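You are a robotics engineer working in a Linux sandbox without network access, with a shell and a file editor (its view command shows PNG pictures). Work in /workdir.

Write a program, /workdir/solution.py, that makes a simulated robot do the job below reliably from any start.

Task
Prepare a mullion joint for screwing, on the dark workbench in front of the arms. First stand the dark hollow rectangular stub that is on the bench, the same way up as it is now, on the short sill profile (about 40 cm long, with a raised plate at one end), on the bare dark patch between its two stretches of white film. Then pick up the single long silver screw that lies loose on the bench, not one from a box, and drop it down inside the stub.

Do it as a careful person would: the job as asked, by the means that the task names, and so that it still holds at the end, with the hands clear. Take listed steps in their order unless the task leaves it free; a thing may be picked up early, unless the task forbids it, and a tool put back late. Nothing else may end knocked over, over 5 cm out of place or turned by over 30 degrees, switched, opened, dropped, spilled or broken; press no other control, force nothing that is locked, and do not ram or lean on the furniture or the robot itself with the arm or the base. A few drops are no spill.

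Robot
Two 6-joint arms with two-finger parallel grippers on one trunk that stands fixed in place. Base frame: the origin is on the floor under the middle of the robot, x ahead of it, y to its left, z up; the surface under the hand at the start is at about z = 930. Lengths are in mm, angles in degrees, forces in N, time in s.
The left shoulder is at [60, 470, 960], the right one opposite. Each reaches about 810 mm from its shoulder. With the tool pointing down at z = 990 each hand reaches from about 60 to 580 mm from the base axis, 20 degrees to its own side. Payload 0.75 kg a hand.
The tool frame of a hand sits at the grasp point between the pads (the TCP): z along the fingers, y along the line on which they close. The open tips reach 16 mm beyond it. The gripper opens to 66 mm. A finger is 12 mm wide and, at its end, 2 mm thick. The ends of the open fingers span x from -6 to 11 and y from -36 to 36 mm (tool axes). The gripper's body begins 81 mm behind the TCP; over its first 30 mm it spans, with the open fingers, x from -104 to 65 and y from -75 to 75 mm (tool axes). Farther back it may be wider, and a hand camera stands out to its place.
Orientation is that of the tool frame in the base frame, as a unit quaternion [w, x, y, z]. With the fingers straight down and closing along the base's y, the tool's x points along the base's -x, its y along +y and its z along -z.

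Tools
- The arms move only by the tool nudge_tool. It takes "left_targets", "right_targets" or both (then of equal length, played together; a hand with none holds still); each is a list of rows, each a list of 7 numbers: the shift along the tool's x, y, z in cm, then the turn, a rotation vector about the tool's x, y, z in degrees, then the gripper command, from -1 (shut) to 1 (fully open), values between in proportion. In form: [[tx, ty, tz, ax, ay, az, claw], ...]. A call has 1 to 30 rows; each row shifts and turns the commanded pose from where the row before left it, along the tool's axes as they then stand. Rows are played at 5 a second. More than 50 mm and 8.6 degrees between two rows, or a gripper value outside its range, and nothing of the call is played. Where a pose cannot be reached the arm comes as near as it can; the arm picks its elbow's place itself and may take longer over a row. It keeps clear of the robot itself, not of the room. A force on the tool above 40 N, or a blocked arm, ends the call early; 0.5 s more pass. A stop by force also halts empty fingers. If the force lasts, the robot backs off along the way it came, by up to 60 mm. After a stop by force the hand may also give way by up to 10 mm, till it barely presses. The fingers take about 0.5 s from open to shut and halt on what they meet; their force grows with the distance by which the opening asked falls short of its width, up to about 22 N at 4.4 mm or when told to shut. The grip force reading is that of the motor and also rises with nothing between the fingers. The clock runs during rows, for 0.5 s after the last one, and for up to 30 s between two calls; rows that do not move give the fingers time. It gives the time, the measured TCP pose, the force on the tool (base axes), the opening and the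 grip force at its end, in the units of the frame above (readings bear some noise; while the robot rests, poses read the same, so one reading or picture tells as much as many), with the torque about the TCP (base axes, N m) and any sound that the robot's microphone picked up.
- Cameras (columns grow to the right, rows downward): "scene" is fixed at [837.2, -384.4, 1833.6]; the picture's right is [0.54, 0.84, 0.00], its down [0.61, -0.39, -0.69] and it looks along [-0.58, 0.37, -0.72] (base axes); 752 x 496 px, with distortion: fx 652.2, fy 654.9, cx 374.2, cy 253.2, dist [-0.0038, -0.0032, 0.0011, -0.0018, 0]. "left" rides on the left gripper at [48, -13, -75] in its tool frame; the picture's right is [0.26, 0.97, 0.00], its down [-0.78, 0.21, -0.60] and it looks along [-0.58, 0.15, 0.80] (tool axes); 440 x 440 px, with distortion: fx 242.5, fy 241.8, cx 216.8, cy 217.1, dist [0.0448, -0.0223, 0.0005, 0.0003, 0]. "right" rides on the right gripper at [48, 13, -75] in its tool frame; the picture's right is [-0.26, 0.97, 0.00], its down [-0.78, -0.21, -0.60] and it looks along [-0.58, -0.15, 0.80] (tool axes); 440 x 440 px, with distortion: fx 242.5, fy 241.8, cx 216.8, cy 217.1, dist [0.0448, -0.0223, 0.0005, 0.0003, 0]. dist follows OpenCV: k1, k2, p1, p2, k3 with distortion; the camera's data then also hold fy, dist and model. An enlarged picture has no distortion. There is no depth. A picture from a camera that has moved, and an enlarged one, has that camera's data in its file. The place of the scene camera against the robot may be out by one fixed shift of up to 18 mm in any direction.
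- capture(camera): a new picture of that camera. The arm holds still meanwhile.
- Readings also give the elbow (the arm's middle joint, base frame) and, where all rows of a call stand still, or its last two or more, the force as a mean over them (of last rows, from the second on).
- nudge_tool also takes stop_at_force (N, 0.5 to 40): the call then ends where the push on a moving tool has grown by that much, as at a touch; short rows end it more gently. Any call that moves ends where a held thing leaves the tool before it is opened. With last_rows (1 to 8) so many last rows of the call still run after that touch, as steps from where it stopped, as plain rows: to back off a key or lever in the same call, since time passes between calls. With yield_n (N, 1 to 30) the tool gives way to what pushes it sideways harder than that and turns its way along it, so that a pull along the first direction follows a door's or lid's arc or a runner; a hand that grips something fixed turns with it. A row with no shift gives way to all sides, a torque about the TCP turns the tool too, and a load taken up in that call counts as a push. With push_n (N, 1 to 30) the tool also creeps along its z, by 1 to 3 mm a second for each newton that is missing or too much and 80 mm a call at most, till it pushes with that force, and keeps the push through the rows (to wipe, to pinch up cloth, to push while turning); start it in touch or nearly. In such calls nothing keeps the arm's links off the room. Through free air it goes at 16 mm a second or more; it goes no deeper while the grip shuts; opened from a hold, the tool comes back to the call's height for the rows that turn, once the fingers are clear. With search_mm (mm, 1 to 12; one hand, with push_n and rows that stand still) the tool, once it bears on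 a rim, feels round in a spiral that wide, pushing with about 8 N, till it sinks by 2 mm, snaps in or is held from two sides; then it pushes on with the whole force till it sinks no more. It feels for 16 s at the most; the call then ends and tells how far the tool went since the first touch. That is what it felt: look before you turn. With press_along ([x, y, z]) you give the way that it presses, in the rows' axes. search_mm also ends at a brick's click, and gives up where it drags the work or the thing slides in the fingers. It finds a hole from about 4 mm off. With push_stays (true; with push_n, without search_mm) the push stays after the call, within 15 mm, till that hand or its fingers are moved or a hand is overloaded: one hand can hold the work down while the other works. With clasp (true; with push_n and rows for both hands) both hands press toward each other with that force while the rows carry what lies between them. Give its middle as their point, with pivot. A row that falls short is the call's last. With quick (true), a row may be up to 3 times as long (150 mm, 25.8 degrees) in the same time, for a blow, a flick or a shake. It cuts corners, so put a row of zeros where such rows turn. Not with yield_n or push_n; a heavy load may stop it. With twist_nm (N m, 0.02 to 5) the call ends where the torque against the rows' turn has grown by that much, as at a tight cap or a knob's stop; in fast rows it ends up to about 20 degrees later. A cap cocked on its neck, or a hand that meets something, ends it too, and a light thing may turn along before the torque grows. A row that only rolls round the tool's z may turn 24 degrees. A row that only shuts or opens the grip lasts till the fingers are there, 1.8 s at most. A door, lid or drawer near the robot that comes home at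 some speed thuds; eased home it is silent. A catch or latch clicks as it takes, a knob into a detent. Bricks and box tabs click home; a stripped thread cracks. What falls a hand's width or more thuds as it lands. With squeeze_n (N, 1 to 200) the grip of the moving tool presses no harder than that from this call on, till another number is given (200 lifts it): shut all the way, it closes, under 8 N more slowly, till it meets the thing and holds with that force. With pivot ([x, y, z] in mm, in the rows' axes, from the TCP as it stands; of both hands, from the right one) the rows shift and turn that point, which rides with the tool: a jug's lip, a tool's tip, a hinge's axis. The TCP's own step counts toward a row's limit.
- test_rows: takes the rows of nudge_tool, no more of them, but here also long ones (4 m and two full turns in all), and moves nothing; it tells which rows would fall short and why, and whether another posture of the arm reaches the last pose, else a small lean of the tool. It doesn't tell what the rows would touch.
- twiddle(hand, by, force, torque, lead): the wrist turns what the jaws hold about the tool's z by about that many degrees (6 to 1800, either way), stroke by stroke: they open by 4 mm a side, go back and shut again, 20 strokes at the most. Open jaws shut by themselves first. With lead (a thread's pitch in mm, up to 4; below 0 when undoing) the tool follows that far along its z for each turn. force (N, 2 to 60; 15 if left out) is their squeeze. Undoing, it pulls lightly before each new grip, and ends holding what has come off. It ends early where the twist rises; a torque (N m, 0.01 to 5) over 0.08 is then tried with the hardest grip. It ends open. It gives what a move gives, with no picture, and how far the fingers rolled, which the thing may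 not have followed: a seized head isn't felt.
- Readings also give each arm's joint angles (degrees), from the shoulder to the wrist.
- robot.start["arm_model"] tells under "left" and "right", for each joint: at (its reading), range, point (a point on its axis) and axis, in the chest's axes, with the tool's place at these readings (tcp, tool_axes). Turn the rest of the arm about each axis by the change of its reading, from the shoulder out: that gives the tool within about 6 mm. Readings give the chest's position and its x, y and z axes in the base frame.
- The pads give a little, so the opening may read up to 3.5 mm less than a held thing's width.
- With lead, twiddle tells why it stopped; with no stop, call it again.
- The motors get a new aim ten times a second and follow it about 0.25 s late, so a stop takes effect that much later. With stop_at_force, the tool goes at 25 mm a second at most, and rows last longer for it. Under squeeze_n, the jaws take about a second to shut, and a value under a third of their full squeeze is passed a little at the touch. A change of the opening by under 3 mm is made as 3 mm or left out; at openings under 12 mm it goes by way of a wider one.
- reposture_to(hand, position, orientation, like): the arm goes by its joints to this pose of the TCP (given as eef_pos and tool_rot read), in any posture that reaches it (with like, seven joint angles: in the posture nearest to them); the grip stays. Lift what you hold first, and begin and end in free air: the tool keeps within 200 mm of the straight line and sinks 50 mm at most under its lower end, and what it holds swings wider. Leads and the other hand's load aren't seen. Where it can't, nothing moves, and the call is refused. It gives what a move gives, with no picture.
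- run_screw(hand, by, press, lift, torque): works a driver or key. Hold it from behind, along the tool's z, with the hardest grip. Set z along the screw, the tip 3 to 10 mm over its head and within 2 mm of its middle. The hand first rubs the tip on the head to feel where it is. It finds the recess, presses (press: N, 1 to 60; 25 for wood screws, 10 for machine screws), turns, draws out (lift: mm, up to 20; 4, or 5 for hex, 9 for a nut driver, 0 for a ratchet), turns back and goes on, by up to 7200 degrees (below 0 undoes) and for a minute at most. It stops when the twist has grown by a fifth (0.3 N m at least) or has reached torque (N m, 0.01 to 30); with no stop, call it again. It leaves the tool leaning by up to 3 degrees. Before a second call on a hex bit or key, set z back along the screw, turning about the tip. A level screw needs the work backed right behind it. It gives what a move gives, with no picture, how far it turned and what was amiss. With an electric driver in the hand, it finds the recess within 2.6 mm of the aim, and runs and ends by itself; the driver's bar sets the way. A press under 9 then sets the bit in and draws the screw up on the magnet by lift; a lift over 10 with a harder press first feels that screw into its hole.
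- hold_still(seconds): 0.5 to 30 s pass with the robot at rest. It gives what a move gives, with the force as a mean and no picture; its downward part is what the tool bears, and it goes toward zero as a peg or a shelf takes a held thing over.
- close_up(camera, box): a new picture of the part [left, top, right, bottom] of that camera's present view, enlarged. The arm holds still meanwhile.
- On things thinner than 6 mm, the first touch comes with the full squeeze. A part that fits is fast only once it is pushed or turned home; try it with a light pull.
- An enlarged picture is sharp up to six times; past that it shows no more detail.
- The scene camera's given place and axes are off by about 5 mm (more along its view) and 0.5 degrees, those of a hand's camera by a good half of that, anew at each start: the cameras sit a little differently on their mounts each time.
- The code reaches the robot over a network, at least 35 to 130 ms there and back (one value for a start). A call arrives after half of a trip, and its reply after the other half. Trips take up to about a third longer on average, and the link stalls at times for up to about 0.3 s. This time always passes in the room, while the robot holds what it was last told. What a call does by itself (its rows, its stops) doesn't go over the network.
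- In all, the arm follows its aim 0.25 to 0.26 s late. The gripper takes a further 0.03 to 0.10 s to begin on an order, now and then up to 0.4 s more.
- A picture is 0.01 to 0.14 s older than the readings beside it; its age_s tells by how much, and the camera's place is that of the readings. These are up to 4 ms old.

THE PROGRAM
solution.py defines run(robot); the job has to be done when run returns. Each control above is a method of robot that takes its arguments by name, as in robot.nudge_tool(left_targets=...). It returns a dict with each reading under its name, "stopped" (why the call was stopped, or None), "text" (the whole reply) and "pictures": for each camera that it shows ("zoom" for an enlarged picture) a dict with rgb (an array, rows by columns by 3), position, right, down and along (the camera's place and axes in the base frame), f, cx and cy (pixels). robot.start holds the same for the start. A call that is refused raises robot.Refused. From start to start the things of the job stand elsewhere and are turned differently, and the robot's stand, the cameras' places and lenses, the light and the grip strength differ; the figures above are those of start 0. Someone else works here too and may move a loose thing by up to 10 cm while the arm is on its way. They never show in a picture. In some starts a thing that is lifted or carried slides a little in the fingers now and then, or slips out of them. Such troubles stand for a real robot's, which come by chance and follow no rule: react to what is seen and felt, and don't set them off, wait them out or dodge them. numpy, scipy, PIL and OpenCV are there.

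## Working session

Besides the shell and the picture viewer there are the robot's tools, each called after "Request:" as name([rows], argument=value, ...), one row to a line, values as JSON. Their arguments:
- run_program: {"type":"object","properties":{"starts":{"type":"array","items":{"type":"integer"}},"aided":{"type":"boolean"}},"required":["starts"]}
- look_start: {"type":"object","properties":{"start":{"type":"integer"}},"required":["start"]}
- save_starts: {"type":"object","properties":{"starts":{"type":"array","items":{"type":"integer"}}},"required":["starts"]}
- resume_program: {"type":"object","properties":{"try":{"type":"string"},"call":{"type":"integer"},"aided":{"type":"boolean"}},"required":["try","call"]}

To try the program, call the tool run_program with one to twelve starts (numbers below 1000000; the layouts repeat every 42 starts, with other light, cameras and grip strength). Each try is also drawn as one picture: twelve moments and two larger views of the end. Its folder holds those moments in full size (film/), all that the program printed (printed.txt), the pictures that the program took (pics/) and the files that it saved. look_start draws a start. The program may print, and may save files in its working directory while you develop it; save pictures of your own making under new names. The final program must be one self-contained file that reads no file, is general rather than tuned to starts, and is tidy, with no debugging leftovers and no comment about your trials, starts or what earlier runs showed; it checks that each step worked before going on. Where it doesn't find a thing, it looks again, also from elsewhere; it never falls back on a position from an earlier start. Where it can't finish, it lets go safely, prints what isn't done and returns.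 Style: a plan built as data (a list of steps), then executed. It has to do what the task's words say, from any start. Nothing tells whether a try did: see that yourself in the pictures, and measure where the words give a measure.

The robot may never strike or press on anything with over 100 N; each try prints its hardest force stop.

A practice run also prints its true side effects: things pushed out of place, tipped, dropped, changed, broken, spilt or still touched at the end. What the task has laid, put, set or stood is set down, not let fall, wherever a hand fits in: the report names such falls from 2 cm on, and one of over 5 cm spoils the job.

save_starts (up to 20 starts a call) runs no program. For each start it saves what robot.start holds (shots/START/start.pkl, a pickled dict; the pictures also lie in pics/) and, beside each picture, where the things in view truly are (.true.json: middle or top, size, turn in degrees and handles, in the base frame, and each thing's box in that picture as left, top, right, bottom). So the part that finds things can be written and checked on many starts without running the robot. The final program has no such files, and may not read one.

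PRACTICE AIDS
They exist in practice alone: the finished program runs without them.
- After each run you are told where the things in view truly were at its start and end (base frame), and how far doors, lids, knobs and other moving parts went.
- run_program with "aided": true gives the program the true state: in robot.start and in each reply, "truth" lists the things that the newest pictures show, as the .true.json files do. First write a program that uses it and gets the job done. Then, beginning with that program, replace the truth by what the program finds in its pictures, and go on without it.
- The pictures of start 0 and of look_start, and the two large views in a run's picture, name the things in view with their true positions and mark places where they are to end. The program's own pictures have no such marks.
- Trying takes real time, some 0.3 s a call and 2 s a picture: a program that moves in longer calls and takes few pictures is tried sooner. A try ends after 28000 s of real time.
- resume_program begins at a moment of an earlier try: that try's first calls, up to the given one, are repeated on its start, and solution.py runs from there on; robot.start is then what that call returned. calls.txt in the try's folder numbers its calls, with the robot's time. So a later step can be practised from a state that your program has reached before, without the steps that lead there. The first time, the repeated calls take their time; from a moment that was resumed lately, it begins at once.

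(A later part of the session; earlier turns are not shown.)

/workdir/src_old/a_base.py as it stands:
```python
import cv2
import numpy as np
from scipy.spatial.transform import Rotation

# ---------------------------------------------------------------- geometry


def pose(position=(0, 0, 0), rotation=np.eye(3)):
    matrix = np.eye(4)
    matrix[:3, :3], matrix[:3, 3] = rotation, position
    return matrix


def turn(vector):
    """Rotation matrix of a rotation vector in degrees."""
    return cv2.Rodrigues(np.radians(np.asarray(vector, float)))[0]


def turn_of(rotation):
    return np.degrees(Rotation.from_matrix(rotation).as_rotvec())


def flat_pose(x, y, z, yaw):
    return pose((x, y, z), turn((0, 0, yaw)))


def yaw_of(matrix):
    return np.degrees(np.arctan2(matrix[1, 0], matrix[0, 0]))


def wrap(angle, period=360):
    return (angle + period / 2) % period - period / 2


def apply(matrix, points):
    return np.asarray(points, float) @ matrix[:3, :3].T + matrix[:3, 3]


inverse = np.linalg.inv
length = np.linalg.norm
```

View /workdir/runs/018_start110/film.png

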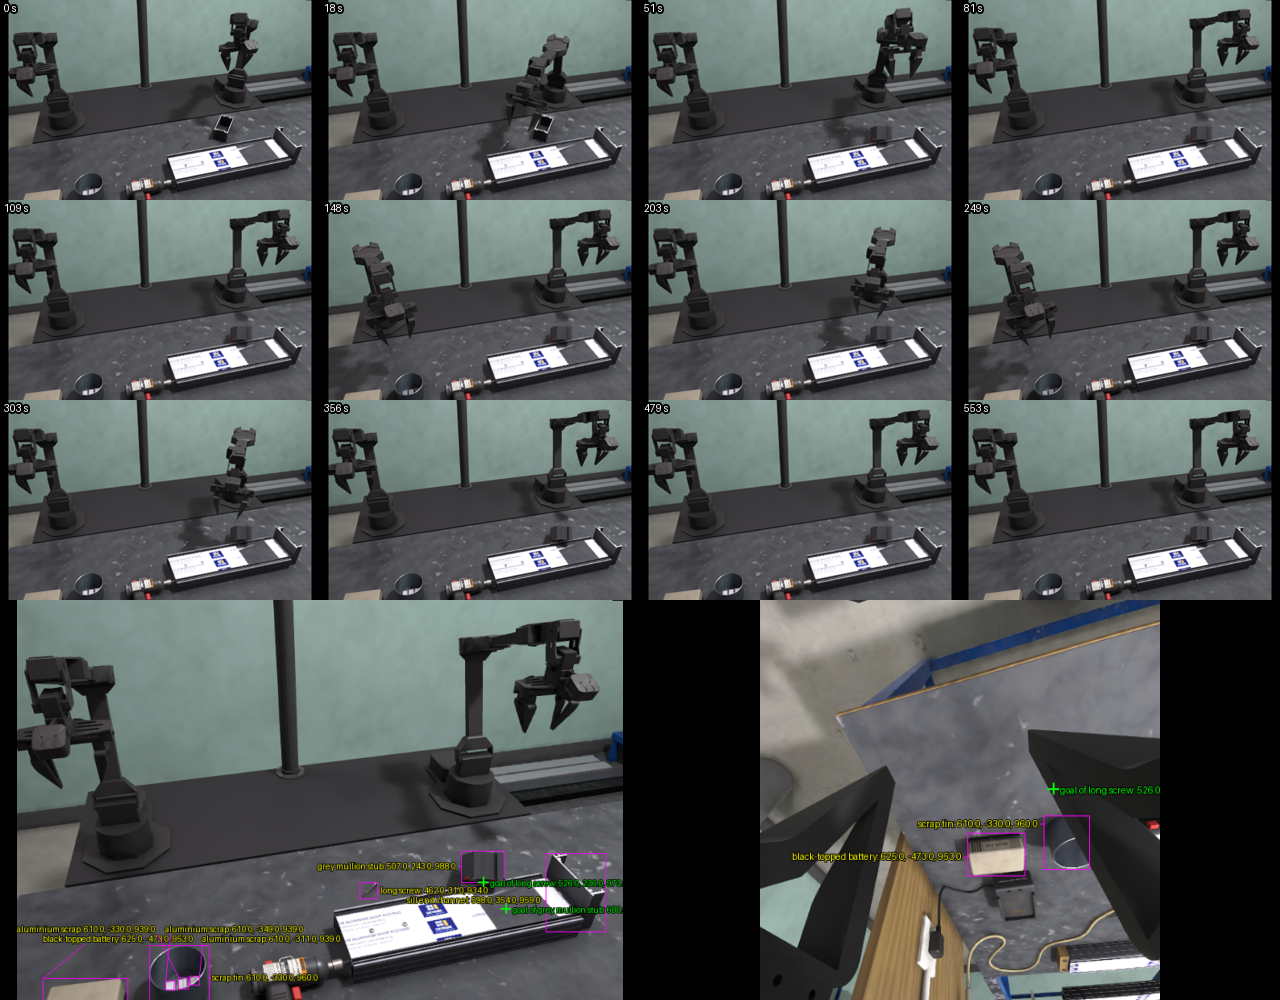

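```bash
cd /workdir; cat src/a_base.py src/b_view.py src/c_find.py
```

```text
"""Stands the mullion stub on the sill's bare patch and drops the long screw into it.

Lengths are in mm and angles in degrees. A pose is a 4 x 4 matrix in the base frame.
"""
from collections import Counter, namedtuple
from contextlib import suppress
from copy import copy
from itertools import product

import cv2
import numpy as np
from numpy.linalg import inv as inverse, norm as length
from scipy.spatial.transform import Rotation

# ---------------------------------------------------------------- geometry


def pose(position=(0, 0, 0), rotation=np.eye(3)):
    matrix = np.eye(4)
    matrix[:3, :3], matrix[:3, 3] = rotation, position
    return matrix


def turn(vector):
    """Rotation matrix of a rotation vector."""
    return cv2.Rodrigues(np.radians(np.asarray(vector, float)))[0]


def motion(numbers):
    """Pose of a shift followed by a rotation vector."""
    return pose(numbers[:3], turn(numbers[3:]))


def gap(start, end):
    """The motion from one pose to another, in the axes of the first."""
    step = inverse(start) @ end
    return np.r_[step[:3, 3], np.degrees(Rotation.from_matrix(step[:3, :3]).as_rotvec())]


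def flat_pose(x, y, z, yaw):
    return pose((x, y, z), turn((0, 0, yaw)))


def raised(matrix, height):
    return pose((0, 0, height)) @ matrix


def yaw_of(matrix):
    return np.degrees(np.arctan2(matrix[1, 0], matrix[0, 0]))


def wrap(angle, period=360):
    return (angle + period / 2) % period - period / 2


def apply(matrix, points):
    """Points moved by a pose, or by each of a stack of poses."""
    return np.asarray(points, float) @ np.swapaxes(matrix[..., :3, :3], -1, -2) + matrix[..., None, :3, 3]


def box_points(low, high, spacing=1000):
    """Points on the faces of a box; only its corners unless a spacing is given."""
    ticks = [np.linspace(a, b, 1 + int(np.ceil((b - a) / spacing))) for a, b in zip(low, high)]
    points = np.array(list(product(*ticks)))
    return points[((points == low) | (points == high)).any(axis=1)]


def box_distance(points, low, high):
    """Distance of points from a box, below zero inside it."""
    beyond = np.maximum(np.subtract(low, points), np.subtract(points, high))
    return length(np.maximum(beyond, 0), axis=-1) + np.minimum(beyond.max(axis=-1), 0)


def slope_of(function, numbers):
    """The Jacobian of a function, with one column for each number."""
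    value = function(numbers)
    return np.array([function(numbers + 0.01 * unit) - value for unit in np.eye(len(numbers))]).T / 0.01


# ---------------------------------------------------------------- pictures


def camera_pose(picture):
    axes = np.array([picture["right"], picture["down"], picture["along"]], float).T
    return pose(picture["position"], Rotation.from_matrix(axes).as_matrix())


def blur(image, sigma):
    return cv2.GaussianBlur(image, (0, 0), sigma)


def lookup(image, pixels):
    """Bilinear samples of an image at an array of pixels; 0 outside it."""
    if pixels.ndim == 2:
        return lookup(image, pixels[None])[0]
    grid = np.clip(pixels, -9999, 9999).astype(np.float32)
    return cv2.remap(image, grid[..., 0], grid[..., 1], cv2.INTER_LINEAR)


class View:
    """An undistorted picture, where it was taken from, and which pixels are usable."""

    def __init__(self, camera, picture):
        self.camera = camera
        self.pose = self.told = camera_pose(picture)
        self.focal = np.array([picture["f"], picture.get("fy", picture["f"])], float)
        self.centre = np.array([picture["cx"], picture["cy"]], float)
        self.gray = blur(np.asarray(picture["rgb"], np.float32).mean(axis=2), 0.6)
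        self.clear = np.ones_like(self.gray)
        if picture.get("dist") is not None:
            lens = np.diag([*self.focal, 1.0])
            lens[:2, 2] = self.centre
            maps = cv2.initUndistortRectifyMap(lens, np.array(picture["dist"], float), None, lens,
                                               self.gray.shape[::-1], cv2.CV_32FC1)
            self.gray = cv2.remap(self.gray, *maps, cv2.INTER_CUBIC, borderMode=cv2.BORDER_REPLICATE)
            self.clear = cv2.remap(self.clear, *maps, cv2.INTER_NEAREST)

    def project(self, points):
        local = (np.asarray(points, float) - self.pose[:3, 3]) @ self.pose[:3, :3]
        return local[..., :2] / np.maximum(local[..., 2:], 1e-3) * self.focal + self.centre

    def scale(self, point):
        """Pixels to the mm at that point."""
        return self.focal[0] / length(self.pose[:3, 3] - point)

    def sees(self, points):
        return lookup(self.clear, self.project(points)) > 0.99

    def without(self, shapes):
        """This view with the outlines of convex sets of points marked as unusable."""
        view = copy(self)
        view.clear = self.clear.copy()
        for points in shapes:
            ahead = points[(points - self.pose[:3, 3]) @ self.pose[:3, 2] > 5]
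            if len(ahead) >= 3:
                hull = cv2.convexHull(np.clip(self.project(ahead), -9999, 9999).astype(np.int32))
                cv2.fillConvexPoly(view.clear, hull, 0)
                cv2.polylines(view.clear, [hull], True, 0, 5)
        return view

    def from_above(self, image, area, z, step):
        """The level plane at z inside area (x0, y0, x1, y1): columns along x, rows along y."""
        x, y = np.meshgrid(np.arange(area[0], area[2], step), np.arange(area[1], area[3], step))
        pixels = self.project(np.stack([x, y, np.full(x.shape, z)], axis=-1))
        return lookup(image, pixels), lookup(self.clear, pixels) > 0.99


Sighting = namedtuple("Sighting", "relative noise seen agrees")


class Outline:
    """Points along a thing's straight edges.

    A line is (start, end, across, width). With a width it is a bright stripe; with none
    it is a step that gets brighter in the direction `across`.
    """

    def __init__(self, lines, spacing):
        rows = []
        for number, (start, end, across, width) in enumerate(lines):
            start, end = np.array(start, float), np.array(end, float)
            count = max(2, round(length(end - start) / spacing))
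            for share in (np.arange(count) + 0.5) / count:
                rows.append([*(start + share * (end - start)),
                             *((end - start) / length(end - start)), *across, width, number])
        rows = np.array(rows)
        self.points, self.along, self.across = rows[:, 0:3], rows[:, 3:6], rows[:, 6:9]
        self.width, self.line = rows[:, 9], rows[:, 10].astype(int)

    def pixels(self, view, where, shift=0):
        return view.project(apply(where, self.points + shift))

    def measure(self, view, where, reach):
        """Per point: the edge's normal in the picture, how far off it was found, and its contrast."""
        pixels = self.pixels(view, where)
        along = self.pixels(view, where, self.along) - pixels
        normal = along[:, ::-1] * (1, -1) / (length(along, axis=1, keepdims=True) + 1e-9)
        scale = np.sum((self.pixels(view, where, self.across) - pixels) * normal, axis=1)
        normal *= np.where(scale < 0, -1, 1)[:, None]
        half = np.where(self.width > 0, np.maximum(np.abs(scale) * self.width / 2, 1.1), 0)[:, None]
        offsets = np.linspace(-reach, reach, 1 + 2 * int(min(4 * reach, 20 + reach)))

        def profile(image, shift):
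            return lookup(image, pixels[:, None] + (offsets + shift)[..., None] * normal[:, None])

        rise = np.maximum(profile(view.gray, 1 - half) - profile(view.gray, -1 - half), 0)
        fall = np.maximum(profile(view.gray, half - 1) - profile(view.gray, half + 1), 0)
        response = np.where(half > 0, np.sqrt(rise * fall), rise)
        usable = np.minimum(profile(view.clear, -1 - half), profile(view.clear, half + 1)) > 0.99
        best = np.argmax(response * usable * (1 - 0.5 * (offsets / reach) ** 2), axis=1)
        contrast = response[np.arange(len(best)), best]
        return normal, offsets[best], np.where(usable[:, len(offsets) // 2], contrast, np.nan)

    def slope(self, view, place, numbers, normal):
        return slope_of(lambda n: np.sum(self.pixels(view, place(n)) * normal, axis=1), numbers)

    def fit(self, view, place, numbers, reach):
        """Adjusts the numbers of place(numbers) -> pose, each about 1 in size, to the picture."""
        for reach in [*np.geomspace(max(reach, 2), 2, 8), 2, 2]:
            normal, offset, contrast = self.measure(view, place(numbers), reach)
            contrast = np.nan_to_num(contrast)
            if np.count_nonzero(contrast) < 12:
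                break
            weight = np.minimum(contrast / np.median(contrast[contrast > 0]), 1) ** 2
            slope, change = self.slope(view, place, numbers, normal), np.zeros(len(numbers))
            for scale in (reach, 0.5 * reach, 0.25 * reach):
                trust = weight / (1 + ((offset - slope @ change) / scale) ** 2) ** 2 / (0.1 + scale ** 2)
                change = np.linalg.solve((slope.T * trust) @ slope + np.eye(len(numbers)),
                                         (slope.T * trust) @ offset - numbers)
            numbers = numbers + change
        return numbers

    def sighting(self, view, where, least_contrast):
        """Which points are in view, which lie on their edges, and how well they fix the pose."""
        normal, offset, contrast = self.measure(view, where, 3)
        agrees = (np.abs(offset) <= 1) & (np.nan_to_num(contrast) > least_contrast)
        slope = self.slope(view, lambda n: where @ motion(n), np.zeros(6), normal)[agrees]
        relative = inverse(view.pose) @ where
        depth = np.r_[0.004 * inverse(relative)[:3, 3], 0, 0, 0]
        noise = (inverse(slope.T @ slope / 2 + 1e-4 * np.eye(6))
                 + np.diag([0.5, 0.5, 0.5, 0.2, 0.2, 0.2]) ** 2 + np.outer(depth, depth))
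        return Sighting(relative, noise, ~np.isnan(contrast), agrees)

    def sight(self, view, guess, doubt):
        """The best sighting near a guessed pose whose error has the covariance `doubt`."""
        root = np.linalg.cholesky(doubt)

        def place(numbers):
            return guess @ motion(root @ numbers)

        normal = self.measure(view, guess, 1)[0]
        spread = np.median(length(self.slope(view, place, np.zeros(6), normal), axis=1))
        fits = [self.fit(view, place, np.zeros(6), min(share * spread, 60)) for share in (2.5, 1.2, 0.4)]
        return max((self.sighting(view, place(numbers), 12) for numbers in fits), key=support)


def support(sighting):
    return sighting.agrees.sum() - 0.25 * sighting.seen.sum()


def agreement(sighting):
    return sighting.agrees.sum() / max(sighting.seen.sum(), 1)


# ---------------------------------------------------------------- the things of the job

BENCH = 930.0
SILL_TOP = BENCH + 45
WORK_AREA = (200, -520, 850, 620)

# The sill's frame lies on top, amid the bare patch, with x toward the plate.
PATCH = (59.5, 48.0)
FILM_SPANS = ((-321.0, -PATCH[0]), (PATCH[0], 97.0))
SILL_BOX = ((-322, -63, -45), (135, 63, 0))
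PLATE_BOX = ((97, -63, 0), (135, 63, 52))
# The bench between the sill and its front edge: along the sill, and away from it.
NEAR_BENCH = (-600, 50, 600, 285)

# The stub's frame lies amid its upper cut face, with x along it.
STUB_HEIGHT, STUB_WIDTH = 50.0, 54.0
STUB_BOX = ((-58.5, -27, -STUB_HEIGHT), (58.5, 27, 0))
BORE_BOX = ((-48, -24, -2 * STUB_HEIGHT), (44, 24, STUB_HEIGHT))
# How far it can slide down between the fingers and still be held.
MOST_SLIDE = 33.0

# The screw's frame lies amid its shaft, with x along it.
SCREW_LENGTH, SCREW_WIDTH, SCREW_LEVEL = 54.0, 4.8, 3.5
SCREW_BOX = ((-27, -4.5, -SCREW_LEVEL), (27, 4.5, 4.5))


def stripe(x0, y0, x1, y1, width):
    return (x0, y0, 0), (x1, y1, 0), (0, 1, 0) if y0 == y1 else (1, 0, 0), width


def border(x0, y0, x1, y1, brighter):
    return (x0, y0, 0), (x1, y1, 0), (*brighter, 0), 0


RIM = Outline([stripe(-51.9, -10, -51.9, 10, 2.3), stripe(48.1, -9, 48.1, 9, 2.3),
               stripe(57.6, -26, 57.6, 26, 2.8)]
              + [line for s in (1, -1) for line in (
                  stripe(-58, 25.8 * s, 50, 25.8 * s, 2.3), stripe(-58.1, 15.3 * s, -58.1, 23.4 * s, 2.0),
                  stripe(-51.9, 18.3 * s, -51.9, 23.4 * s, 2.3), stripe(48.1, 18.3 * s, 48.1, 23.4 * s, 2.3))],
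              2.0)

# The first two lines are the ends of the bare patch.
FILM = Outline([border(x, -46, x, 46, (side, 0))
                for x, side in ((-PATCH[0], -1), (PATCH[0], 1), (FILM_SPANS[0][0], 1))]
               + [border(x0 + 2, PATCH[1] * s, x1 - 2, PATCH[1] * s, (0, -s))
                  for x0, x1 in FILM_SPANS for s in (1, -1)], 4.0)


def area_round(point, radius):
    return point[0] - radius, point[1] - radius, point[0] + radius, point[1] + radius


def best_matches(feature, template, yaws, area, z, step, count):
    """The level poses at which a square template, drawn along x, best fits a view from above."""
    middle = ((len(template) - 1) / 2,) * 2
    scores = np.array([cv2.filter2D(
        feature.astype(np.float32), -1,
        cv2.warpAffine(template.astype(np.float32), cv2.getRotationMatrix2D(middle, -yaw, 1), template.shape),
        borderType=cv2.BORDER_CONSTANT) for yaw in yaws])
    score, found = scores.max(axis=0), []
    while len(found) < count and score.max() > 0:
        row, column = np.unravel_index(np.argmax(score), score.shape)
        found.append(flat_pose(area[0] + column * step, area[1] + row * step, z,
                               yaws[np.argmax(scores[:, row, column])]))
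        cv2.circle(score, (int(column), int(row)), int(22 / step), 0, -1)
    return found


def stub_guesses(view, area, z):
    """Places that show thin bright lines laid out like the stub's cut face."""
    size = 2 * int(1.5 + 4 * view.focal[0] / max(view.pose[2, 3] - z, 60)) + 1
    thin = cv2.morphologyEx(view.gray, cv2.MORPH_TOPHAT, np.ones((size, size), np.uint8))
    lines, clear = view.from_above(np.clip(thin / 70, 0, 1), area, z, 1)
    template = np.zeros((81, 81))
    for x, y, _ in np.vstack([RIM.points, -RIM.points]):
        template[round(40 + y / 2), round(40 + x / 2)] = 1
    return best_matches(blur(lines * clear, 0.8)[::2, ::2], blur(template, 1.2) - blur(template, 4),
                        range(0, 180, 6), area, z, 2, 3)


def sill_guesses(view, area, z):
    """Places that show a long and a short bright stretch with a dark one between them."""
    gray, clear = view.from_above(view.gray, area, z, 3)
    if not clear.any():
        return []
    bright = (np.clip(gray / (np.median(gray[clear]) + 1) - 1, 0, 0.7) - 0.3) * clear
    x, y = np.meshgrid(*[np.arange(-360, 361, 6)] * 2)
    within = np.abs(y) < PATCH[1]
    template = -0.6 * ((np.abs(y) < PATCH[1] + 30) & (x > -350) & (x < 125))
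    template[within & (np.abs(x) < PATCH[0])] = -1.5
    for (x0, x1), weight in zip(FILM_SPANS, (1, 2.5)):
        template[within & (x > x0) & (x < x1)] = weight
    guesses = best_matches(blur(bright, 0.8)[::2, ::2], template, range(0, 360, 5), area, z, 6, 3)
    return guesses + [guess @ flat_pose(sum(FILM_SPANS[0]), 0, 0, 180) for guess in guesses]


def shows_rim(sighting):
    return sighting.seen.mean() > 0.4 and agreement(sighting) > 0.8


def shows_film(sighting):
    return sighting.agrees.sum() > 45 and agreement(sighting) > 0.85


def shows_patch(sighting):
    return shows_film(sighting) and all(sighting.agrees[FILM.line == end].sum() >= 7 for end in (0, 1))


def screws_in(view, area, z):
    """(score, pose) of lone bars of sharp, fine texture that are as long as the screw."""
    scale = view.scale(((area[0] + area[2]) / 2, (area[1] + area[3]) / 2, z))
    shade = np.log(np.maximum(view.gray, 0) + 15)
    fine = np.abs(blur(shade, max(0.3, 0.3 * scale)) - blur(shade, max(1.0, 1.5 * scale)))
    rough, clear = view.from_above(blur(fine, max(0.5, 0.8 * scale)), area, z, 1)
    if not clear.any():
        return []
    rough = np.clip((rough - 2 * np.median(rough[clear])) / 0.06, 0, 1) * clear
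    along, across = np.meshgrid(np.arange(-42, 43), np.arange(-42, 43))
    shaft = (np.abs(along) <= 22) & (np.abs(across) <= 2)
    flanks = (np.abs(along) <= 26) & (np.abs(np.abs(across) - 11) <= 2)
    ends = (np.abs(np.abs(along) - 38) <= 3) & (np.abs(across) <= 3)
    near = (np.abs(along) <= 35) & (np.abs(across) <= 7)
    template = shaft / shaft.sum() - flanks / flanks.sum() - ends / ends.sum()

    def cut_out(image, where):
        points = apply(where, np.stack([along, across, 0 * along], axis=-1))
        return lookup(image.astype(np.float32), points[..., :2] - area[:2])

    found = []
    for where in best_matches(rough[::2, ::2], template[::2, ::2], range(0, 180, 6), area, z, 2, 4):
        for _ in range(3):
            weight = (cut_out(rough, where) * near) ** 2 + 1e-9
            tilt, offset = np.polyfit(along[near], across[near], 1, w=np.sqrt(weight[near]))
            filled = np.minimum(weight.sum(axis=0) / 2, 1)
            where = where @ flat_pose(np.average(along[0], weights=filled), offset, 0,
                                      np.degrees(np.arctan(tilt)))
        texture = cut_out(rough + 0.3 * ~clear, where)
        thirds = np.array_split(texture[shaft].reshape(5, -1).mean(axis=0), 3)
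        score = min(third.mean() for third in thirds) - texture[flanks].mean() - texture[ends].mean()
        if abs(filled.sum() - SCREW_LENGTH - 2) < 10:
            found.append((score, where))
    return sorted(found, key=lambda entry: -entry[0])
```

```bash
cd /workdir; cat src/d_kin.py src/e_arm.py
```

```text
# ---------------------------------------------------------------- the hand and its reach

DOWN = np.diag([-1.0, 1.0, -1.0])
WIDE_OPEN = 66.0

# A finger's cuts from its tip to its slide: z, least x, most x, thickness.
FINGER = np.array([(16.5, -3, 7, 2.5), (6, -6, 11, 5), (-10, -13, 16, 11), (-30, -21, 24, 17),
                   (-50, -27, 31, 24), (-75, -25, 25, 24)], float)
HAND_BODY = np.vstack([box_points((-32, -76, -105), (32, 76, -75), 26),
                       box_points((35, -30, -105), (66, 30, -68), 20),
                       box_points((-104, -24, -135), (-50, 24, -95), 30)])

# The dark outline of the open fingers, as a hand's camera sees it.
FINGER_EDGES = Outline([line for s in (1, -1) for line in (
    ((5.5, 33.8 * s, 16.5), (-2.0, 33.8 * s, 16.5), (0, -s, 1), 0),
    ((-3.0, 33.8 * s, 16.5), (-16.3, 37.4 * s, -21.4), (-1, -0.5 * s, 0), 0),
    ((7.0, 35.7 * s, 16.5), (12.5, 48.4 * s, -11.4), (1, 0, 0.3), 0))], 1.5)


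def facing(yaw, lean=0.0, roll=0.0):
    """Tool axes: fingers down, then rolled sideways and leant toward the heading `yaw`."""
    return turn((0, 0, yaw)) @ turn((0, -lean, 0)) @ turn((roll, 0, 0)) @ DOWN


def angles_of(tool):
    return Rotation.from_matrix(tool[:3, :3] @ DOWN).as_euler("ZYX", degrees=True) * (1, -1, 1)


def finger_points(opening, side, margin=0):
    """Points on one finger in the tool frame."""
    depths = np.r_[FINGER[0, 0] + margin, np.arange(10, -76, -8.5)]
    low, high, thick = (np.interp(-depths, -FINGER[:, 0], FINGER[:, k]) for k in (1, 2, 3))
    return np.array([(x, side * (opening / 2 + y), z) for z, x0, x1, y1 in zip(depths, low, high, thick)
                     for x in (x0 - margin, (x0 + x1) / 2, x1 + margin) for y in (-margin, y1 + margin)])


def hand_points(opening):
    return np.vstack([finger_points(opening, 1), finger_points(opening, -1), HAND_BODY])


class Linkage:
    """The arm's six joints: base, shoulder, elbow, forearm roll, wrist bend and wrist roll."""

    def __init__(self, model, chest):
        points = np.array(model["point"], float)
        self.shoulder = points[1] + chest
        self.upper, self.fore = length(points[3] - points[1]), length(points[5] - points[3])
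        self.hand = length(np.array(model["tcp"]) - points[5])

    def heading(self, point):
        return np.degrees(np.arctan2(point[1] - self.shoulder[1], point[0] - self.shoulder[0]))

    def wrist(self, tool):
        """The wrist's place, from the shoulder."""
        return tool[..., :3, 3] - self.hand * tool[..., :3, 2] - self.shoulder

    def spare(self, tool):
        """How much farther the wrist could still go out."""
        return self.upper + self.fore - length(self.wrist(tool), axis=-1)

    def stretched(self, tool):
        """Whether the upper arm points nearly at the hand."""
        x, y, z = np.moveaxis(tool[..., :3, 3] - self.shoulder, -1, 0)
        return np.degrees(np.arctan2(np.hypot(x, y), z)) - self.joints(tool)[..., 1] < 39

    def never_sinking(self, tools):
        """Joint angles along the poses, raised so that shoulder and elbow only ever turn upward."""
        joints, tools = self.joints(tools), tools.copy()
        joints[:, 1:3] = np.minimum.accumulate(joints[:, 1:3])
        tools[:, :3, 3] += [self.wrist(self.tool(angles)) for angles in joints] - self.wrist(tools)
        return self.joints(tools)

    def tool(self, joints):
        base, shoulder, elbow, roll, bend, spin = joints
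        return (pose(self.shoulder, turn((0, 0, base)) @ turn((0, shoulder, 0)))
                @ pose((0, 0, self.upper), turn((0, elbow, 0)))
                @ pose((0, 0, self.fore), turn((0, 0, roll)) @ turn((0, bend, 0)) @ turn((0, 0, spin)))
                @ pose((0, 0, self.hand)))

    def joints(self, tool):
        """The joint angles for a tool pose, or for each of a stack of them."""
        x, y, z = np.moveaxis(self.wrist(tool), -1, 0)
        cosine = (x * x + y * y + z * z - self.upper ** 2 - self.fore ** 2) / (2 * self.upper * self.fore)
        base, elbow = np.arctan2(y, x), np.arccos(np.clip(cosine, -1, 1))
        shoulder = np.arctan2(np.hypot(x, y), z) - np.arctan2(self.fore * np.sin(elbow),
                                                              self.upper + self.fore * np.cos(elbow))
        side = np.stack([-np.sin(base), np.cos(base), 0 * base], axis=-1)
        out, up = np.sin(shoulder + elbow), np.cos(shoulder + elbow)
        forearm = np.stack([out * np.cos(base), out * np.sin(base), up], axis=-1)
        rest = np.stack([np.cross(side, forearm), side, forearm], axis=-2) @ tool[..., :3, :3]
        return np.degrees(np.stack([base, shoulder, elbow, np.arctan2(rest[..., 1, 2], rest[..., 0, 2]),
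                                    np.arccos(np.clip(rest[..., 2, 2], -1, 1)),
                                    np.arctan2(rest[..., 2, 1], -rest[..., 2, 0])], axis=-1))


# ---------------------------------------------------------------- what is known, and how surely


class Belief:
    """A Kalman filter over all that the pictures measure.

    An arm has the errors of its six joint readings and the shift of its camera; the scene
    camera has the error of its pose; the sill and the stub have x, y and yaw.
    """

    ARM = (1.2, 0.7, 0.8, 3.0, 2.0, 2.5, 3.0, 3.0, 3.5)
    THING = (100.0, 100.0, 30.0)
    SPREADS = {"left": ARM, "right": ARM, "scene": (10, 10, 10, 0.5, 0.5, 0.5), "sill": THING, "stub": THING}
    MOST_SURPRISE = 30

    def __init__(self):
        sizes = [len(spread) for spread in self.SPREADS.values()]
        self.slots = {name: slice(end - size, end) for name, size, end in zip(self.SPREADS, sizes, np.cumsum(sizes))}
        self.mean = np.zeros(sum(sizes))
        self.covariance = np.diag(np.concatenate(list(self.SPREADS.values())) ** 2)

    def parts(self, numbers=None):
        return {name: (self.mean if numbers is None else numbers)[slot] for name, slot in self.slots.items()}

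    def forget(self, name, rough_value):
        slot = self.slots[name]
        self.mean[slot] = rough_value
        self.covariance[slot, :] = self.covariance[:, slot] = 0
        self.covariance[slot, slot] = np.diag(self.SPREADS[name]) ** 2

    def doubt(self, function):
        """The covariance of function(parts)."""
        slope = slope_of(lambda numbers: function(self.parts(numbers)), self.mean)
        return slope @ self.covariance @ slope.T

    def learn(self, misfit, noise):
        """Takes in that misfit(parts) is zero but for noise, unless that is too unlikely."""
        mean = self.mean
        for _ in range(2):
            slope = slope_of(lambda numbers: misfit(self.parts(numbers)), mean)
            surprise = misfit(self.parts(mean)) + slope @ (self.mean - mean)
            trust = inverse(slope @ self.covariance @ slope.T + noise)
            gain = self.covariance @ slope.T @ trust
            mean = self.mean - gain @ surprise
        if surprise @ trust @ surprise > self.MOST_SURPRISE:
            return False
        keep = np.eye(len(mean)) - gain @ slope
        self.mean, self.covariance = mean, keep @ self.covariance @ keep.T + gain @ noise @ gain.T
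        return True


# ---------------------------------------------------------------- moving an arm


class Setback(Exception):
    """Something did not go as it should; the step is begun again with a fresh look."""


def backed_off(tool, share=1.0):
    """The pose from which the hand comes in to a tool pose, or a share of the way to it."""
    return raised(tool, 45 * share) @ pose((0, 0, -35 * share))


class Arm:
    """Moves the hand to true poses, allowing for its readings' errors and its joints' friction."""

    LONGEST_ROW = (45.0, 8.0)
    LIMITS = ((-165, -80, 8, -170, 8, -170), (165, 77, 160, 170, 121, 170))
    NO_LOAD = np.empty((0, 3))

    def __init__(self, robot, side, belief):
        self.robot, self.side, self.belief = robot, side, belief
        self.linkage = Linkage(robot.start["arm_model"][side], robot.start["chest position"])
        self.read(robot.start)
        self.mount = inverse(self.reading) @ camera_pose(robot.start["pictures"][side])
        self.aim, self.grip, self.load = self.reading, WIDE_OPEN, self.NO_LOAD
        self.target = self.linkage.joints(self.reading)
        self.way = np.ones(6, int)
        self.learnt_lag = np.zeros((3, 6))
        self.misses = 0

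    def read(self, reply):
        w, x, y, z = reply[f"{self.side}_tool_rot"]
        self.reading = pose(reply[f"{self.side}_eef_pos"], Rotation.from_quat([x, y, z, w]).as_matrix())
        self.opening = reply[f"{self.side}_opening"]

    def tool(self, reading=None, parts=None):
        """Where the hand truly is at a reading."""
        joints = self.linkage.joints(self.reading if reading is None else reading)
        return self.linkage.tool(joints + (parts or self.belief.parts())[self.side][:6])

    def points(self):
        return np.vstack([hand_points(max(self.opening, self.grip)), self.load])

    def strain(self, tools):
        """How awkward each pose is for the joints; infinite where they should not go."""
        spare = self.linkage.spare(tools)
        roll, bend, spin = np.moveaxis(np.abs(self.linkage.joints(tools))[..., 3:], -1, 0)
        tight = 22 / np.maximum(spare, 1)
        cost = 2 * tight + tight ** 3 + (roll / 80) ** 2 + (spin / 100) ** 2 + np.maximum(40 - bend, 0) / 8
        possible = (spare > 7) & (bend > 20) & (bend < 120) & (roll < 150) & (spin < 160)
        return np.where(possible, cost, np.inf)

    def path(self, start, goal, pace):
        """Poses about `pace` apart; the wrist keeps within reach and never rolls past its ends."""
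        def numbers(tool):
            wrist = self.linkage.wrist(tool)
            yaw, lean, roll = angles_of(tool)
            heading = np.degrees(np.arctan2(wrist[1], wrist[0]))
            return np.array([*wrist[:2], tool[2, 3], heading + wrap(yaw - heading), lean, roll])

        first, last = numbers(start), numbers(goal)
        count = max(length(goal[:3, 3] - start[:3, 3]), 5 * length((last - first)[3:])) / pace
        poses, reach = [], self.linkage.upper + self.linkage.fore - 4
        for x, y, z, *angles in np.linspace(first, last, int(count) + 2)[1:]:
            tool = pose((0, 0, z), facing(*angles))
            height = self.linkage.wrist(tool)[2]
            within = min(1, np.sqrt(max(reach ** 2 - height ** 2, 0)) / np.hypot(x, y))
            tool[:2, 3] = self.linkage.shoulder[:2] + within * np.array([x, y]) + self.linkage.hand * tool[:2, 2]
            poses.append(tool)
        return poses

    def over_the_top(self, poses):
        """The path with its far part reshaped: shoulder and elbow turn up together, then down together.

        Where they turn against each other in a stretched arm, their friction reads as a blow.
        """
        poses = np.array([self.tool(), *poses])
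        far = np.flatnonzero(self.linkage.stretched(poses))
        if not len(far):
            return poses[1:]
        first, last = max(far[0] - 1, 0), min(far[-1] + 1, len(poses) - 1)
        top = first + np.argmin(self.linkage.joints(poses[first:last + 1])[:, 2])
        keys = [*self.linkage.never_sinking(poses[[*range(first, top), top, top]]),
                *self.linkage.never_sinking(poses[[*range(last, top, -1), top, top]])[::-1]]
        arc = [self.linkage.tool(joints) for a, b in zip(keys, keys[1:])
               for joints in np.linspace(a, b, 2 + int(np.abs((b - a)[1:3] / (1.2, 2.4)).max()))[1:]]
        return [*poses[1:first + 1], *arc, *poses[last + 1:]]

    def above(self, tool, height):
        """The pose that far over another; for a stretched arm, on the swing of its shoulder."""
        wrist = self.linkage.wrist(tool)
        slant = -0.8 * self.linkage.stretched(tool) * wrist[2] * wrist[:2] / length(wrist[:2]) ** 2
        return pose(height * np.r_[slant, 1]) @ tool

    def lag(self):
        """How far each joint comes to rest from its aim, moving the way it now does."""
        reach = length(self.linkage.wrist(self.linkage.tool(self.target))[:2])
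        sag = np.array([0, 0.0012 * reach, 0.25, 0, 0, 0])
        friction = np.array([0.12, 0.0025 * reach, 0.45, 0.2, 0.2, 0.25])
        return sag - self.way * friction + self.learnt_lag[self.way, range(6)]

    def rows_to(self, aim):
        whole = gap(self.aim, aim)
        count = int(max(length(whole[:3]) / self.LONGEST_ROW[0], length(whole[3:]) / self.LONGEST_ROW[1])) + 1
        stations = [self.aim @ motion(whole * k / count) for k in range(count + 1)]
        self.aim = aim
        return [[*map(float, gap(a, b) / (10, 10, 10, 1, 1, 1)), 2 * self.grip / WIDE_OPEN - 1]
                for a, b in zip(stations, stations[1:])]

    def play(self, rows):
        for first in range(0, len(rows), 30):
            reply = self.robot.nudge_tool(**{f"{self.side}_targets": rows[first:first + 30]})
            self.read(reply)
            if reply["stopped"] or "out of reach" in reply["text"]:
                self.aim, self.target = self.reading, self.linkage.joints(self.reading)
                raise Setback(reply["stopped"] or f"the {self.side} hand could not reach a pose")
        if length(gap(self.aim, self.reading)[:3]) > 70:
            self.aim, self.target = self.reading, self.linkage.joints(self.reading)
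            raise Setback(f"the {self.side} hand did not follow")

    def follow(self, poses, turn_back=True):
        """Plays poses with each joint's aim led ahead by its lag."""
        rows, settled = [], self.target
        for tool in poses:
            self.target = np.clip(self.linkage.joints(tool) - self.belief.parts()[self.side][:6], *self.LIMITS)
            step = self.target - settled
            if self.linkage.stretched(tool):
                step[1:3] = step[1] + step[2] / 2
            moves = turn_back & (np.abs(step) > 0.1)
            self.way = np.where(moves, np.sign(step), self.way).astype(int)
            settled = np.where(moves, self.target, settled)
            rows += self.rows_to(self.linkage.tool(self.target - self.lag()))
        self.play(rows)

    def move(self, poses, within=np.inf):
        """Follows poses through free air, then corrects till the last is met that closely."""
        for _ in range(5):
            self.target = self.linkage.joints(self.reading)
            self.follow(self.over_the_top(poses))
            error = np.clip(self.linkage.joints(self.reading) - self.target, -1.5, 1.5)
            self.learnt_lag += 0.3 * error
            self.learnt_lag[self.way, range(6)] += 0.3 * error
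            poses = poses[-1:]
            if length((self.tool()[:3, 3] - poses[0][:3, 3]) * (1, 1, 0.4)) < within:
                return

    def move_to(self, goal, pace, within=np.inf):
        self.move(self.path(self.tool(), goal, pace), within)

    def touch_down(self, goal):
        """Sinks by small steps till the hand stays behind; tells how far above `goal` that was.

        A touch that comes early has to be the firmer, since a joint may just have stuck.
        """
        height = self.tool()[2, 3] - goal[2, 3]
        for wanted in np.arange(height - 4, -32, -4):
            self.follow([self.above(goal, wanted)])
            before, height = height, self.tool()[2, 3] - goal[2, 3]
            if before - height < 1 and height - wanted > (8 if height < 9 else 12):
                self.follow([self.above(goal, height - 2)], turn_back=False)
                return height
        raise Setback("the hand met nothing on its way down")

    def set_grip(self, opening):
        if opening != self.grip:
            self.grip = opening
            try:
                self.play(self.rows_to(self.aim))
            except Setback:
                # A stop halts the fingers and eases the hand, after which they can finish.
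                self.play(self.rows_to(self.aim))
```

```bash
cd /workdir; cat src/f_world.py src/g_plan.py
```

```text
# ---------------------------------------------------------------- keeping track of the things


class Workplace:
    """The arms, the cameras, and where the things were last seen."""

    def __init__(self, robot):
        self.robot, self.belief = robot, Belief()
        self.arms = {side: Arm(robot, side, self.belief) for side in ("left", "right")}
        self.finger_pictures = {side: [] for side in self.arms}
        self.known, self.screw = set(), None

    def floor_at(self, point):
        """The height of the bench, or of the sill where that lies under the point."""
        if "sill" in self.known:
            on_top = apply(inverse(self.where("sill")), [(point[0], point[1], SILL_TOP - 1)])
            if box_distance(on_top, *SILL_BOX)[0] < 0:
                return SILL_TOP
        return BENCH

    def where(self, name, parts=None):
        if name == "screw":
            return self.screw
        x, y, yaw = (parts or self.belief.parts())[name]
        return flat_pose(x, y, SILL_TOP if name == "sill" else self.floor_at((x, y)) + STUB_HEIGHT, yaw)

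    def near_side(self):
        """A frame on the bench under the patch, with x along the sill and y toward the robot."""
        sill = raised(self.where("sill"), BENCH - SILL_TOP)
        return sill @ flat_pose(0, 0, 0, 0 if inverse(sill)[1, 3] > 0 else 180)

    def expect(self, name, where):
        """Notes roughly where a thing was set down."""
        self.known.add(name)
        if name == "screw":
            self.screw = where
        else:
            self.belief.forget(name, (*where[:2, 3], yaw_of(where)))

    def clearance(self, tools, points):
        """For each tool pose, how near points that ride with the tool come to the sill and the stub."""
        least = apply(tools, HAND_BODY)[..., 2].min(axis=-1) - BENCH
        if "sill" in self.known:
            local = apply(inverse(self.where("sill")) @ tools, points)
            apart = np.minimum(box_distance(local, *SILL_BOX), box_distance(local, *PLATE_BOX))
            least = np.minimum(least, apart.min(axis=-1))
        if "stub" in self.known:
            local = apply(inverse(self.where("stub")) @ tools, points)
            apart = np.maximum(box_distance(local, *STUB_BOX), -box_distance(local, *BORE_BOX))
            least = np.minimum(least, apart.min(axis=-1))
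        return least

    def camera(self, view, parts=None):
        """Where a view was truly taken from."""
        parts = parts or self.belief.parts()
        if view.camera == "scene":
            return view.told @ motion(parts["scene"])
        arm = self.arms[view.camera]
        return arm.tool(view.told @ inverse(arm.mount), parts) @ pose(parts[arm.side][6:]) @ arm.mount

    def unhidden(self, view, *things):
        """The view from its best known pose, without the hands and the named things."""
        view.pose = self.camera(view)
        shapes = []
        for arm in self.arms.values():
            if view.camera == arm.side:
                shapes += [apply(arm.tool(), finger_points(arm.opening, side, 1)) for side in (1, -1)]
            else:
                shapes.append(apply(arm.tool(), np.vstack([arm.points(), (0, 0, -230)])))
        for thing, frame, box in (("sill", "sill", SILL_BOX), ("plate", "sill", PLATE_BOX), ("stub", "stub", STUB_BOX)):
            if thing in things and frame in self.known:
                shapes.append(apply(self.where(frame), box_points(*box)))
        return view.without(shapes)

    def calibrate_mount(self, view):
        """Finds a hand camera's shift from the open fingers in the mean of its pictures."""
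        arm, pictures = self.arms[view.camera], self.finger_pictures[view.camera]
        if arm.opening < WIDE_OPEN - 1:
            return
        pictures.append(40 * np.log(np.maximum(view.gray, 0) + 10))
        view = copy(view)
        view.pose, view.gray = arm.mount, np.mean(pictures, axis=0)
        shift = 4 * FINGER_EDGES.fit(view, lambda numbers: pose(-4 * numbers), np.zeros(3), 24)
        if agreement(FINGER_EDGES.sighting(view, pose(-shift), 6)) > 0.85:
            self.belief.learn(lambda parts: parts[arm.side][6:] - shift - (0, 0, 1.1), 0.5 ** 2 * np.eye(3))

    def best_sighting(self, view, outline, guesses, convinces):
        """The best convincing sighting near any of the guesses that are in view, or None."""
        sightings = []
        for guess in guesses:
            if view.sees(apply(guess, outline.points)).mean() > 0.15:
                doubt = self.belief.doubt(
                    lambda parts: gap(guess, view.pose @ inverse(self.camera(view, parts)) @ guess))
                sightings.append(outline.sight(view, guess, doubt + np.diag([10, 10, 1.5, 0.5, 0.5, 4]) ** 2))
        return max(filter(convinces, sightings), key=support, default=None)

    def record(self, view, name, sighting, may_have_moved):
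        def misfit(parts):
            return gap(sighting.relative, inverse(self.camera(view, parts)) @ self.where(name, parts))

        if name in self.known and self.belief.learn(misfit, sighting.noise):
            return True
        if not may_have_moved:
            return False
        seen = view.pose @ sighting.relative
        self.known.discard(name)
        self.belief.forget(name, (*seen[:2, 3], yaw_of(seen)))
        if self.belief.learn(misfit, sighting.noise):
            self.known.add(name)
        return name in self.known

    def spot_sill(self, view, area=None):
        """Looks for the sill where it is expected, or in an area; tells whether it was seen."""
        view = self.unhidden(view, "plate", "stub")
        guesses = sill_guesses(view, area, SILL_TOP) if area else [self.where("sill")]
        sighting = self.best_sighting(view, FILM, guesses, shows_patch if area else shows_film)
        return bool(sighting and self.record(view, "sill", sighting, shows_patch(sighting)))

    def spot_stub(self, view, area=None):
        """Looks for the stub where it is expected, or in an area; tells whether it was seen."""
        view = self.unhidden(view)
        guesses = [guess for floor in (BENCH, SILL_TOP) for guess in stub_guesses(view, area, floor + STUB_HEIGHT)
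                   if self.floor_at(guess[:2, 3]) == floor] if area else [self.where("stub")]
        guesses += [guess @ flat_pose(0, 0, 0, 180) for guess in guesses]
        sighting = self.best_sighting(view, RIM, guesses, shows_rim)
        return bool(sighting and self.record(view, "stub", sighting, True))

    def study(self, view):
        """Learns from a whole picture; returns the things that it shows where they were expected."""
        if view.camera in self.arms:
            self.calibrate_mount(view)
        return {name for name, spot in (("stub", self.spot_stub), ("sill", self.spot_sill))
                if name in self.known and spot(view)}

    def capture(self, camera):
        return View(camera, self.robot.capture(camera=camera)["pictures"][camera])

    def close_up(self, view, point, radius):
        """An enlarged picture of what lies round a point in that view, or None if it is not in it."""
        view.pose = self.camera(view)
        pixels = view.project(box_points(point - (radius, radius, 0), point + (radius, radius, 1)))
        size = view.gray.shape[::-1]
        low, high = np.clip(pixels.min(axis=0), 0, size), np.clip(pixels.max(axis=0), 0, size)
        if min(high - low) < 30:
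            return None
        reply = self.robot.close_up(camera=view.camera, box=[int(edge) for edge in (*low, *high)])
        return View(view.camera, reply["pictures"]["zoom"])

    def screws_near(self, view, point, radius):
        """(score, pose) of what looks like the screw on the bench in a close-up round a point."""
        view = self.close_up(view, np.array([point[0], point[1], BENCH]), radius)
        if view is None:
            return []
        view, frame = self.unhidden(view, "sill", "plate", "stub"), self.near_side()
        view.pose = inverse(frame) @ view.pose
        area = area_round(apply(inverse(frame), [point])[0], radius + 40)
        found = screws_in(view, np.clip(area, NEAR_BENCH[:2] * 2, NEAR_BENCH[2:] * 2), SCREW_LEVEL)
        return [(score, frame @ where) for score, where in found if score > 0.5]


# ---------------------------------------------------------------- choosing grasps and routes

# A set of tool poses in a thing's frame, each with the opening to come in with and a cost.
Holds = namedtuple("Holds", "poses openings costs")
# One carry: the hand's pose in the thing's frame, and where the thing is set down in the sill's
# frame; the screw's last carry has no such end.
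Leg = namedtuple("Leg", "cost arm hold opening end")


def holds(entries):
    return Holds(*map(np.array, zip(*entries)))


def fingertips_at(point, yaw, lean):
    """The tool pose that has the lowest corner of the fingertips at a point."""
    return pose(point, facing(yaw, lean)) @ pose((-FINGER[0, 2], 0, -FINGER[0, 0]))


HOLDS = {
    "stub": holds(
        (flat_pose(0, 0, 0, flip) @ pose((-offset, 0, -depth), facing(0, lean)), WIDE_OPEN,
         (lean / 30) ** 2 + (offset / 14) ** 2 + (22 - depth) / 5)
        for flip, lean, offset, depth in product((0, 180), range(0, 56, 5), (0, 10, 20, 30), (22, 12))),
    "screw": holds(
        (flat_pose(0, side, 0, flip + skew) @ fingertips_at((-4, 0, -SCREW_LEVEL), 0, lean), opening,
         (lean / 20) ** 2 + (skew / 12) ** 2 + 8 / (opening / 2 - abs(side)))
        for flip, skew, lean, (opening, side) in product(
            (0, 180), (0, -12, 12, -24, 24), range(0, 51, 10), ((28, 0), (18, 0), (18, 3), (18, -3), (12, 0)))),
}

# Where the fingers may let the screw go, in the stub's frame.
DROPS = holds(
    (flat_pose(0, 0, 0, flip) @ fingertips_at((along, 0, -depth), skew, lean), 13,
     (lean / 45) ** 2 + (skew / 12) ** 2 + (28 - depth) / 8 + (along / 20) ** 2)
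    for flip, skew, lean, depth, along in product(
        (0, 180), (0, -10, 10, -20, 20), range(0, 61, 10), (28, 18, 8), (-15, -4, 8)))

# Where the stub may stand, in the sill's frame: across it, and squarely if that can be reached.
SEATS = holds((flat_pose(-5, 0, STUB_HEIGHT, across + skew), 0, (skew / 9) ** 2)
              for across, skew in product((90, -90), range(-25, 26, 5)))
SEAT_TOLERANCE = 8.0
# The cost of setting a thing down on the way, and of using a hand for each pick that it just missed.
DETOUR_COST, MISS_COST = 8.0, 8.0


def strain(arm, tools):
    return np.maximum(arm.strain(tools), arm.strain(backed_off(tools)))


def effort(place, arm, frame, options, load=Arm.NO_LOAD):
    """For each of the options in that frame, its cost with reach and room; infinite if it has none."""
    tools = frame @ options.poses
    costs = options.costs + strain(arm, tools)
    for opening in set(options.openings):
        chosen = np.isfinite(costs) & (options.openings == opening)
        if chosen.any():
            points = np.vstack([hand_points(opening), load])
            room = np.min([place.clearance(backed_off(tools[chosen], share), points) for share in (0, 0.25)], axis=0)
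            costs[chosen] += np.where(room > 1, 16 / np.maximum(room, 1), np.inf)
    return costs


def finish(place, name, arm):
    """For each hold: the cost of ending the thing's carry with it, and the thing's pose there."""
    count = len(HOLDS[name].costs)
    if name == "screw":
        return np.full(count, effort(place, arm, place.where("stub"), DROPS).min()), [None] * count
    seats = place.where("sill") @ SEATS.poses
    costs = SEATS.costs[:, None] + strain(arm, seats[:, None] @ HOLDS[name].poses)
    return costs.min(axis=0), SEATS.poses[costs.argmin(axis=0)]


def free_spots(place, name):
    """Poses for a thing on the bench, along the robot's side of the sill and clear of the other."""
    other, height = ("screw", STUB_HEIGHT) if name == "stub" else ("stub", SCREW_LEVEL)
    spots = place.near_side() @ np.array([
        flat_pose(x, y, height, yaw) for x, y, yaw in product(range(-300, 301, 50), (160, 205), range(0, 360, 30))])
    if other in place.known:
        spots = spots[length(spots[:, :2, 3] - place.where(other)[:2, 3], axis=1) > 125]
    return spots


def next_leg(place, name):
    """The easiest carry to a thing's goal, or to a spot on the bench from which that is easier."""
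    options, start = HOLDS[name], place.where(name)
    arms = list(place.arms.values())
    picks = np.array([effort(place, arm, start, options) + MISS_COST * arm.misses
                      + length(arm.tool()[:3, 3] - start[:3, 3]) / 250 for arm in arms])
    finishes, ends = zip(*(finish(place, name, arm) for arm in arms))
    costs = picks + finishes
    who, hold = np.unravel_index(np.argmin(costs), costs.shape)
    leg = Leg(costs[who, hold], arms[who], options.poses[hold], options.openings[hold], ends[who][hold])
    if leg.cost > 2 * DETOUR_COST:
        spots = free_spots(place, name)
        there = np.array([strain(arm, spots[:, None] @ options.poses) for arm in arms])
        onward = (there + options.costs + np.array(finishes)[:, None]).min(axis=(0, 2))
        onward += DETOUR_COST + length(spots[:, :2, 3] - start[:2, 3], axis=1) / 100
        costs = picks[:, None] + there + onward[:, None]
        who, spot, hold = np.unravel_index(np.argmin(costs), costs.shape)
        if costs[who, spot, hold] < leg.cost:
            leg = Leg(costs[who, spot, hold], arms[who], options.poses[hold], options.openings[hold],
                      inverse(place.where("sill")) @ spots[spot])
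    if not np.isfinite(leg.cost):
        place.known.discard(name)
        raise Setback(f"no hand can take the {name} to its goal from where it is")
    return leg


def viewpoint(arm, point):
    """The cost and the tool pose of a high view with the point in the clear part of the picture."""
    heading = arm.linkage.heading(point)
    costs, tools = map(np.array, zip(*(
        (lean / 20 + distance / 40, pose(point, facing(heading, lean)) @ pose((0, 0, -distance)))
        for lean, distance in product(range(0, 61, 5), range(110, 321, 30)))))
    costs += arm.strain(tools) + 2 * arm.linkage.stretched(tools) + np.where(tools[:, 2, 3] > SILL_TOP + 105, 0, np.inf)
    return costs.min(), tools[costs.argmin()]
```

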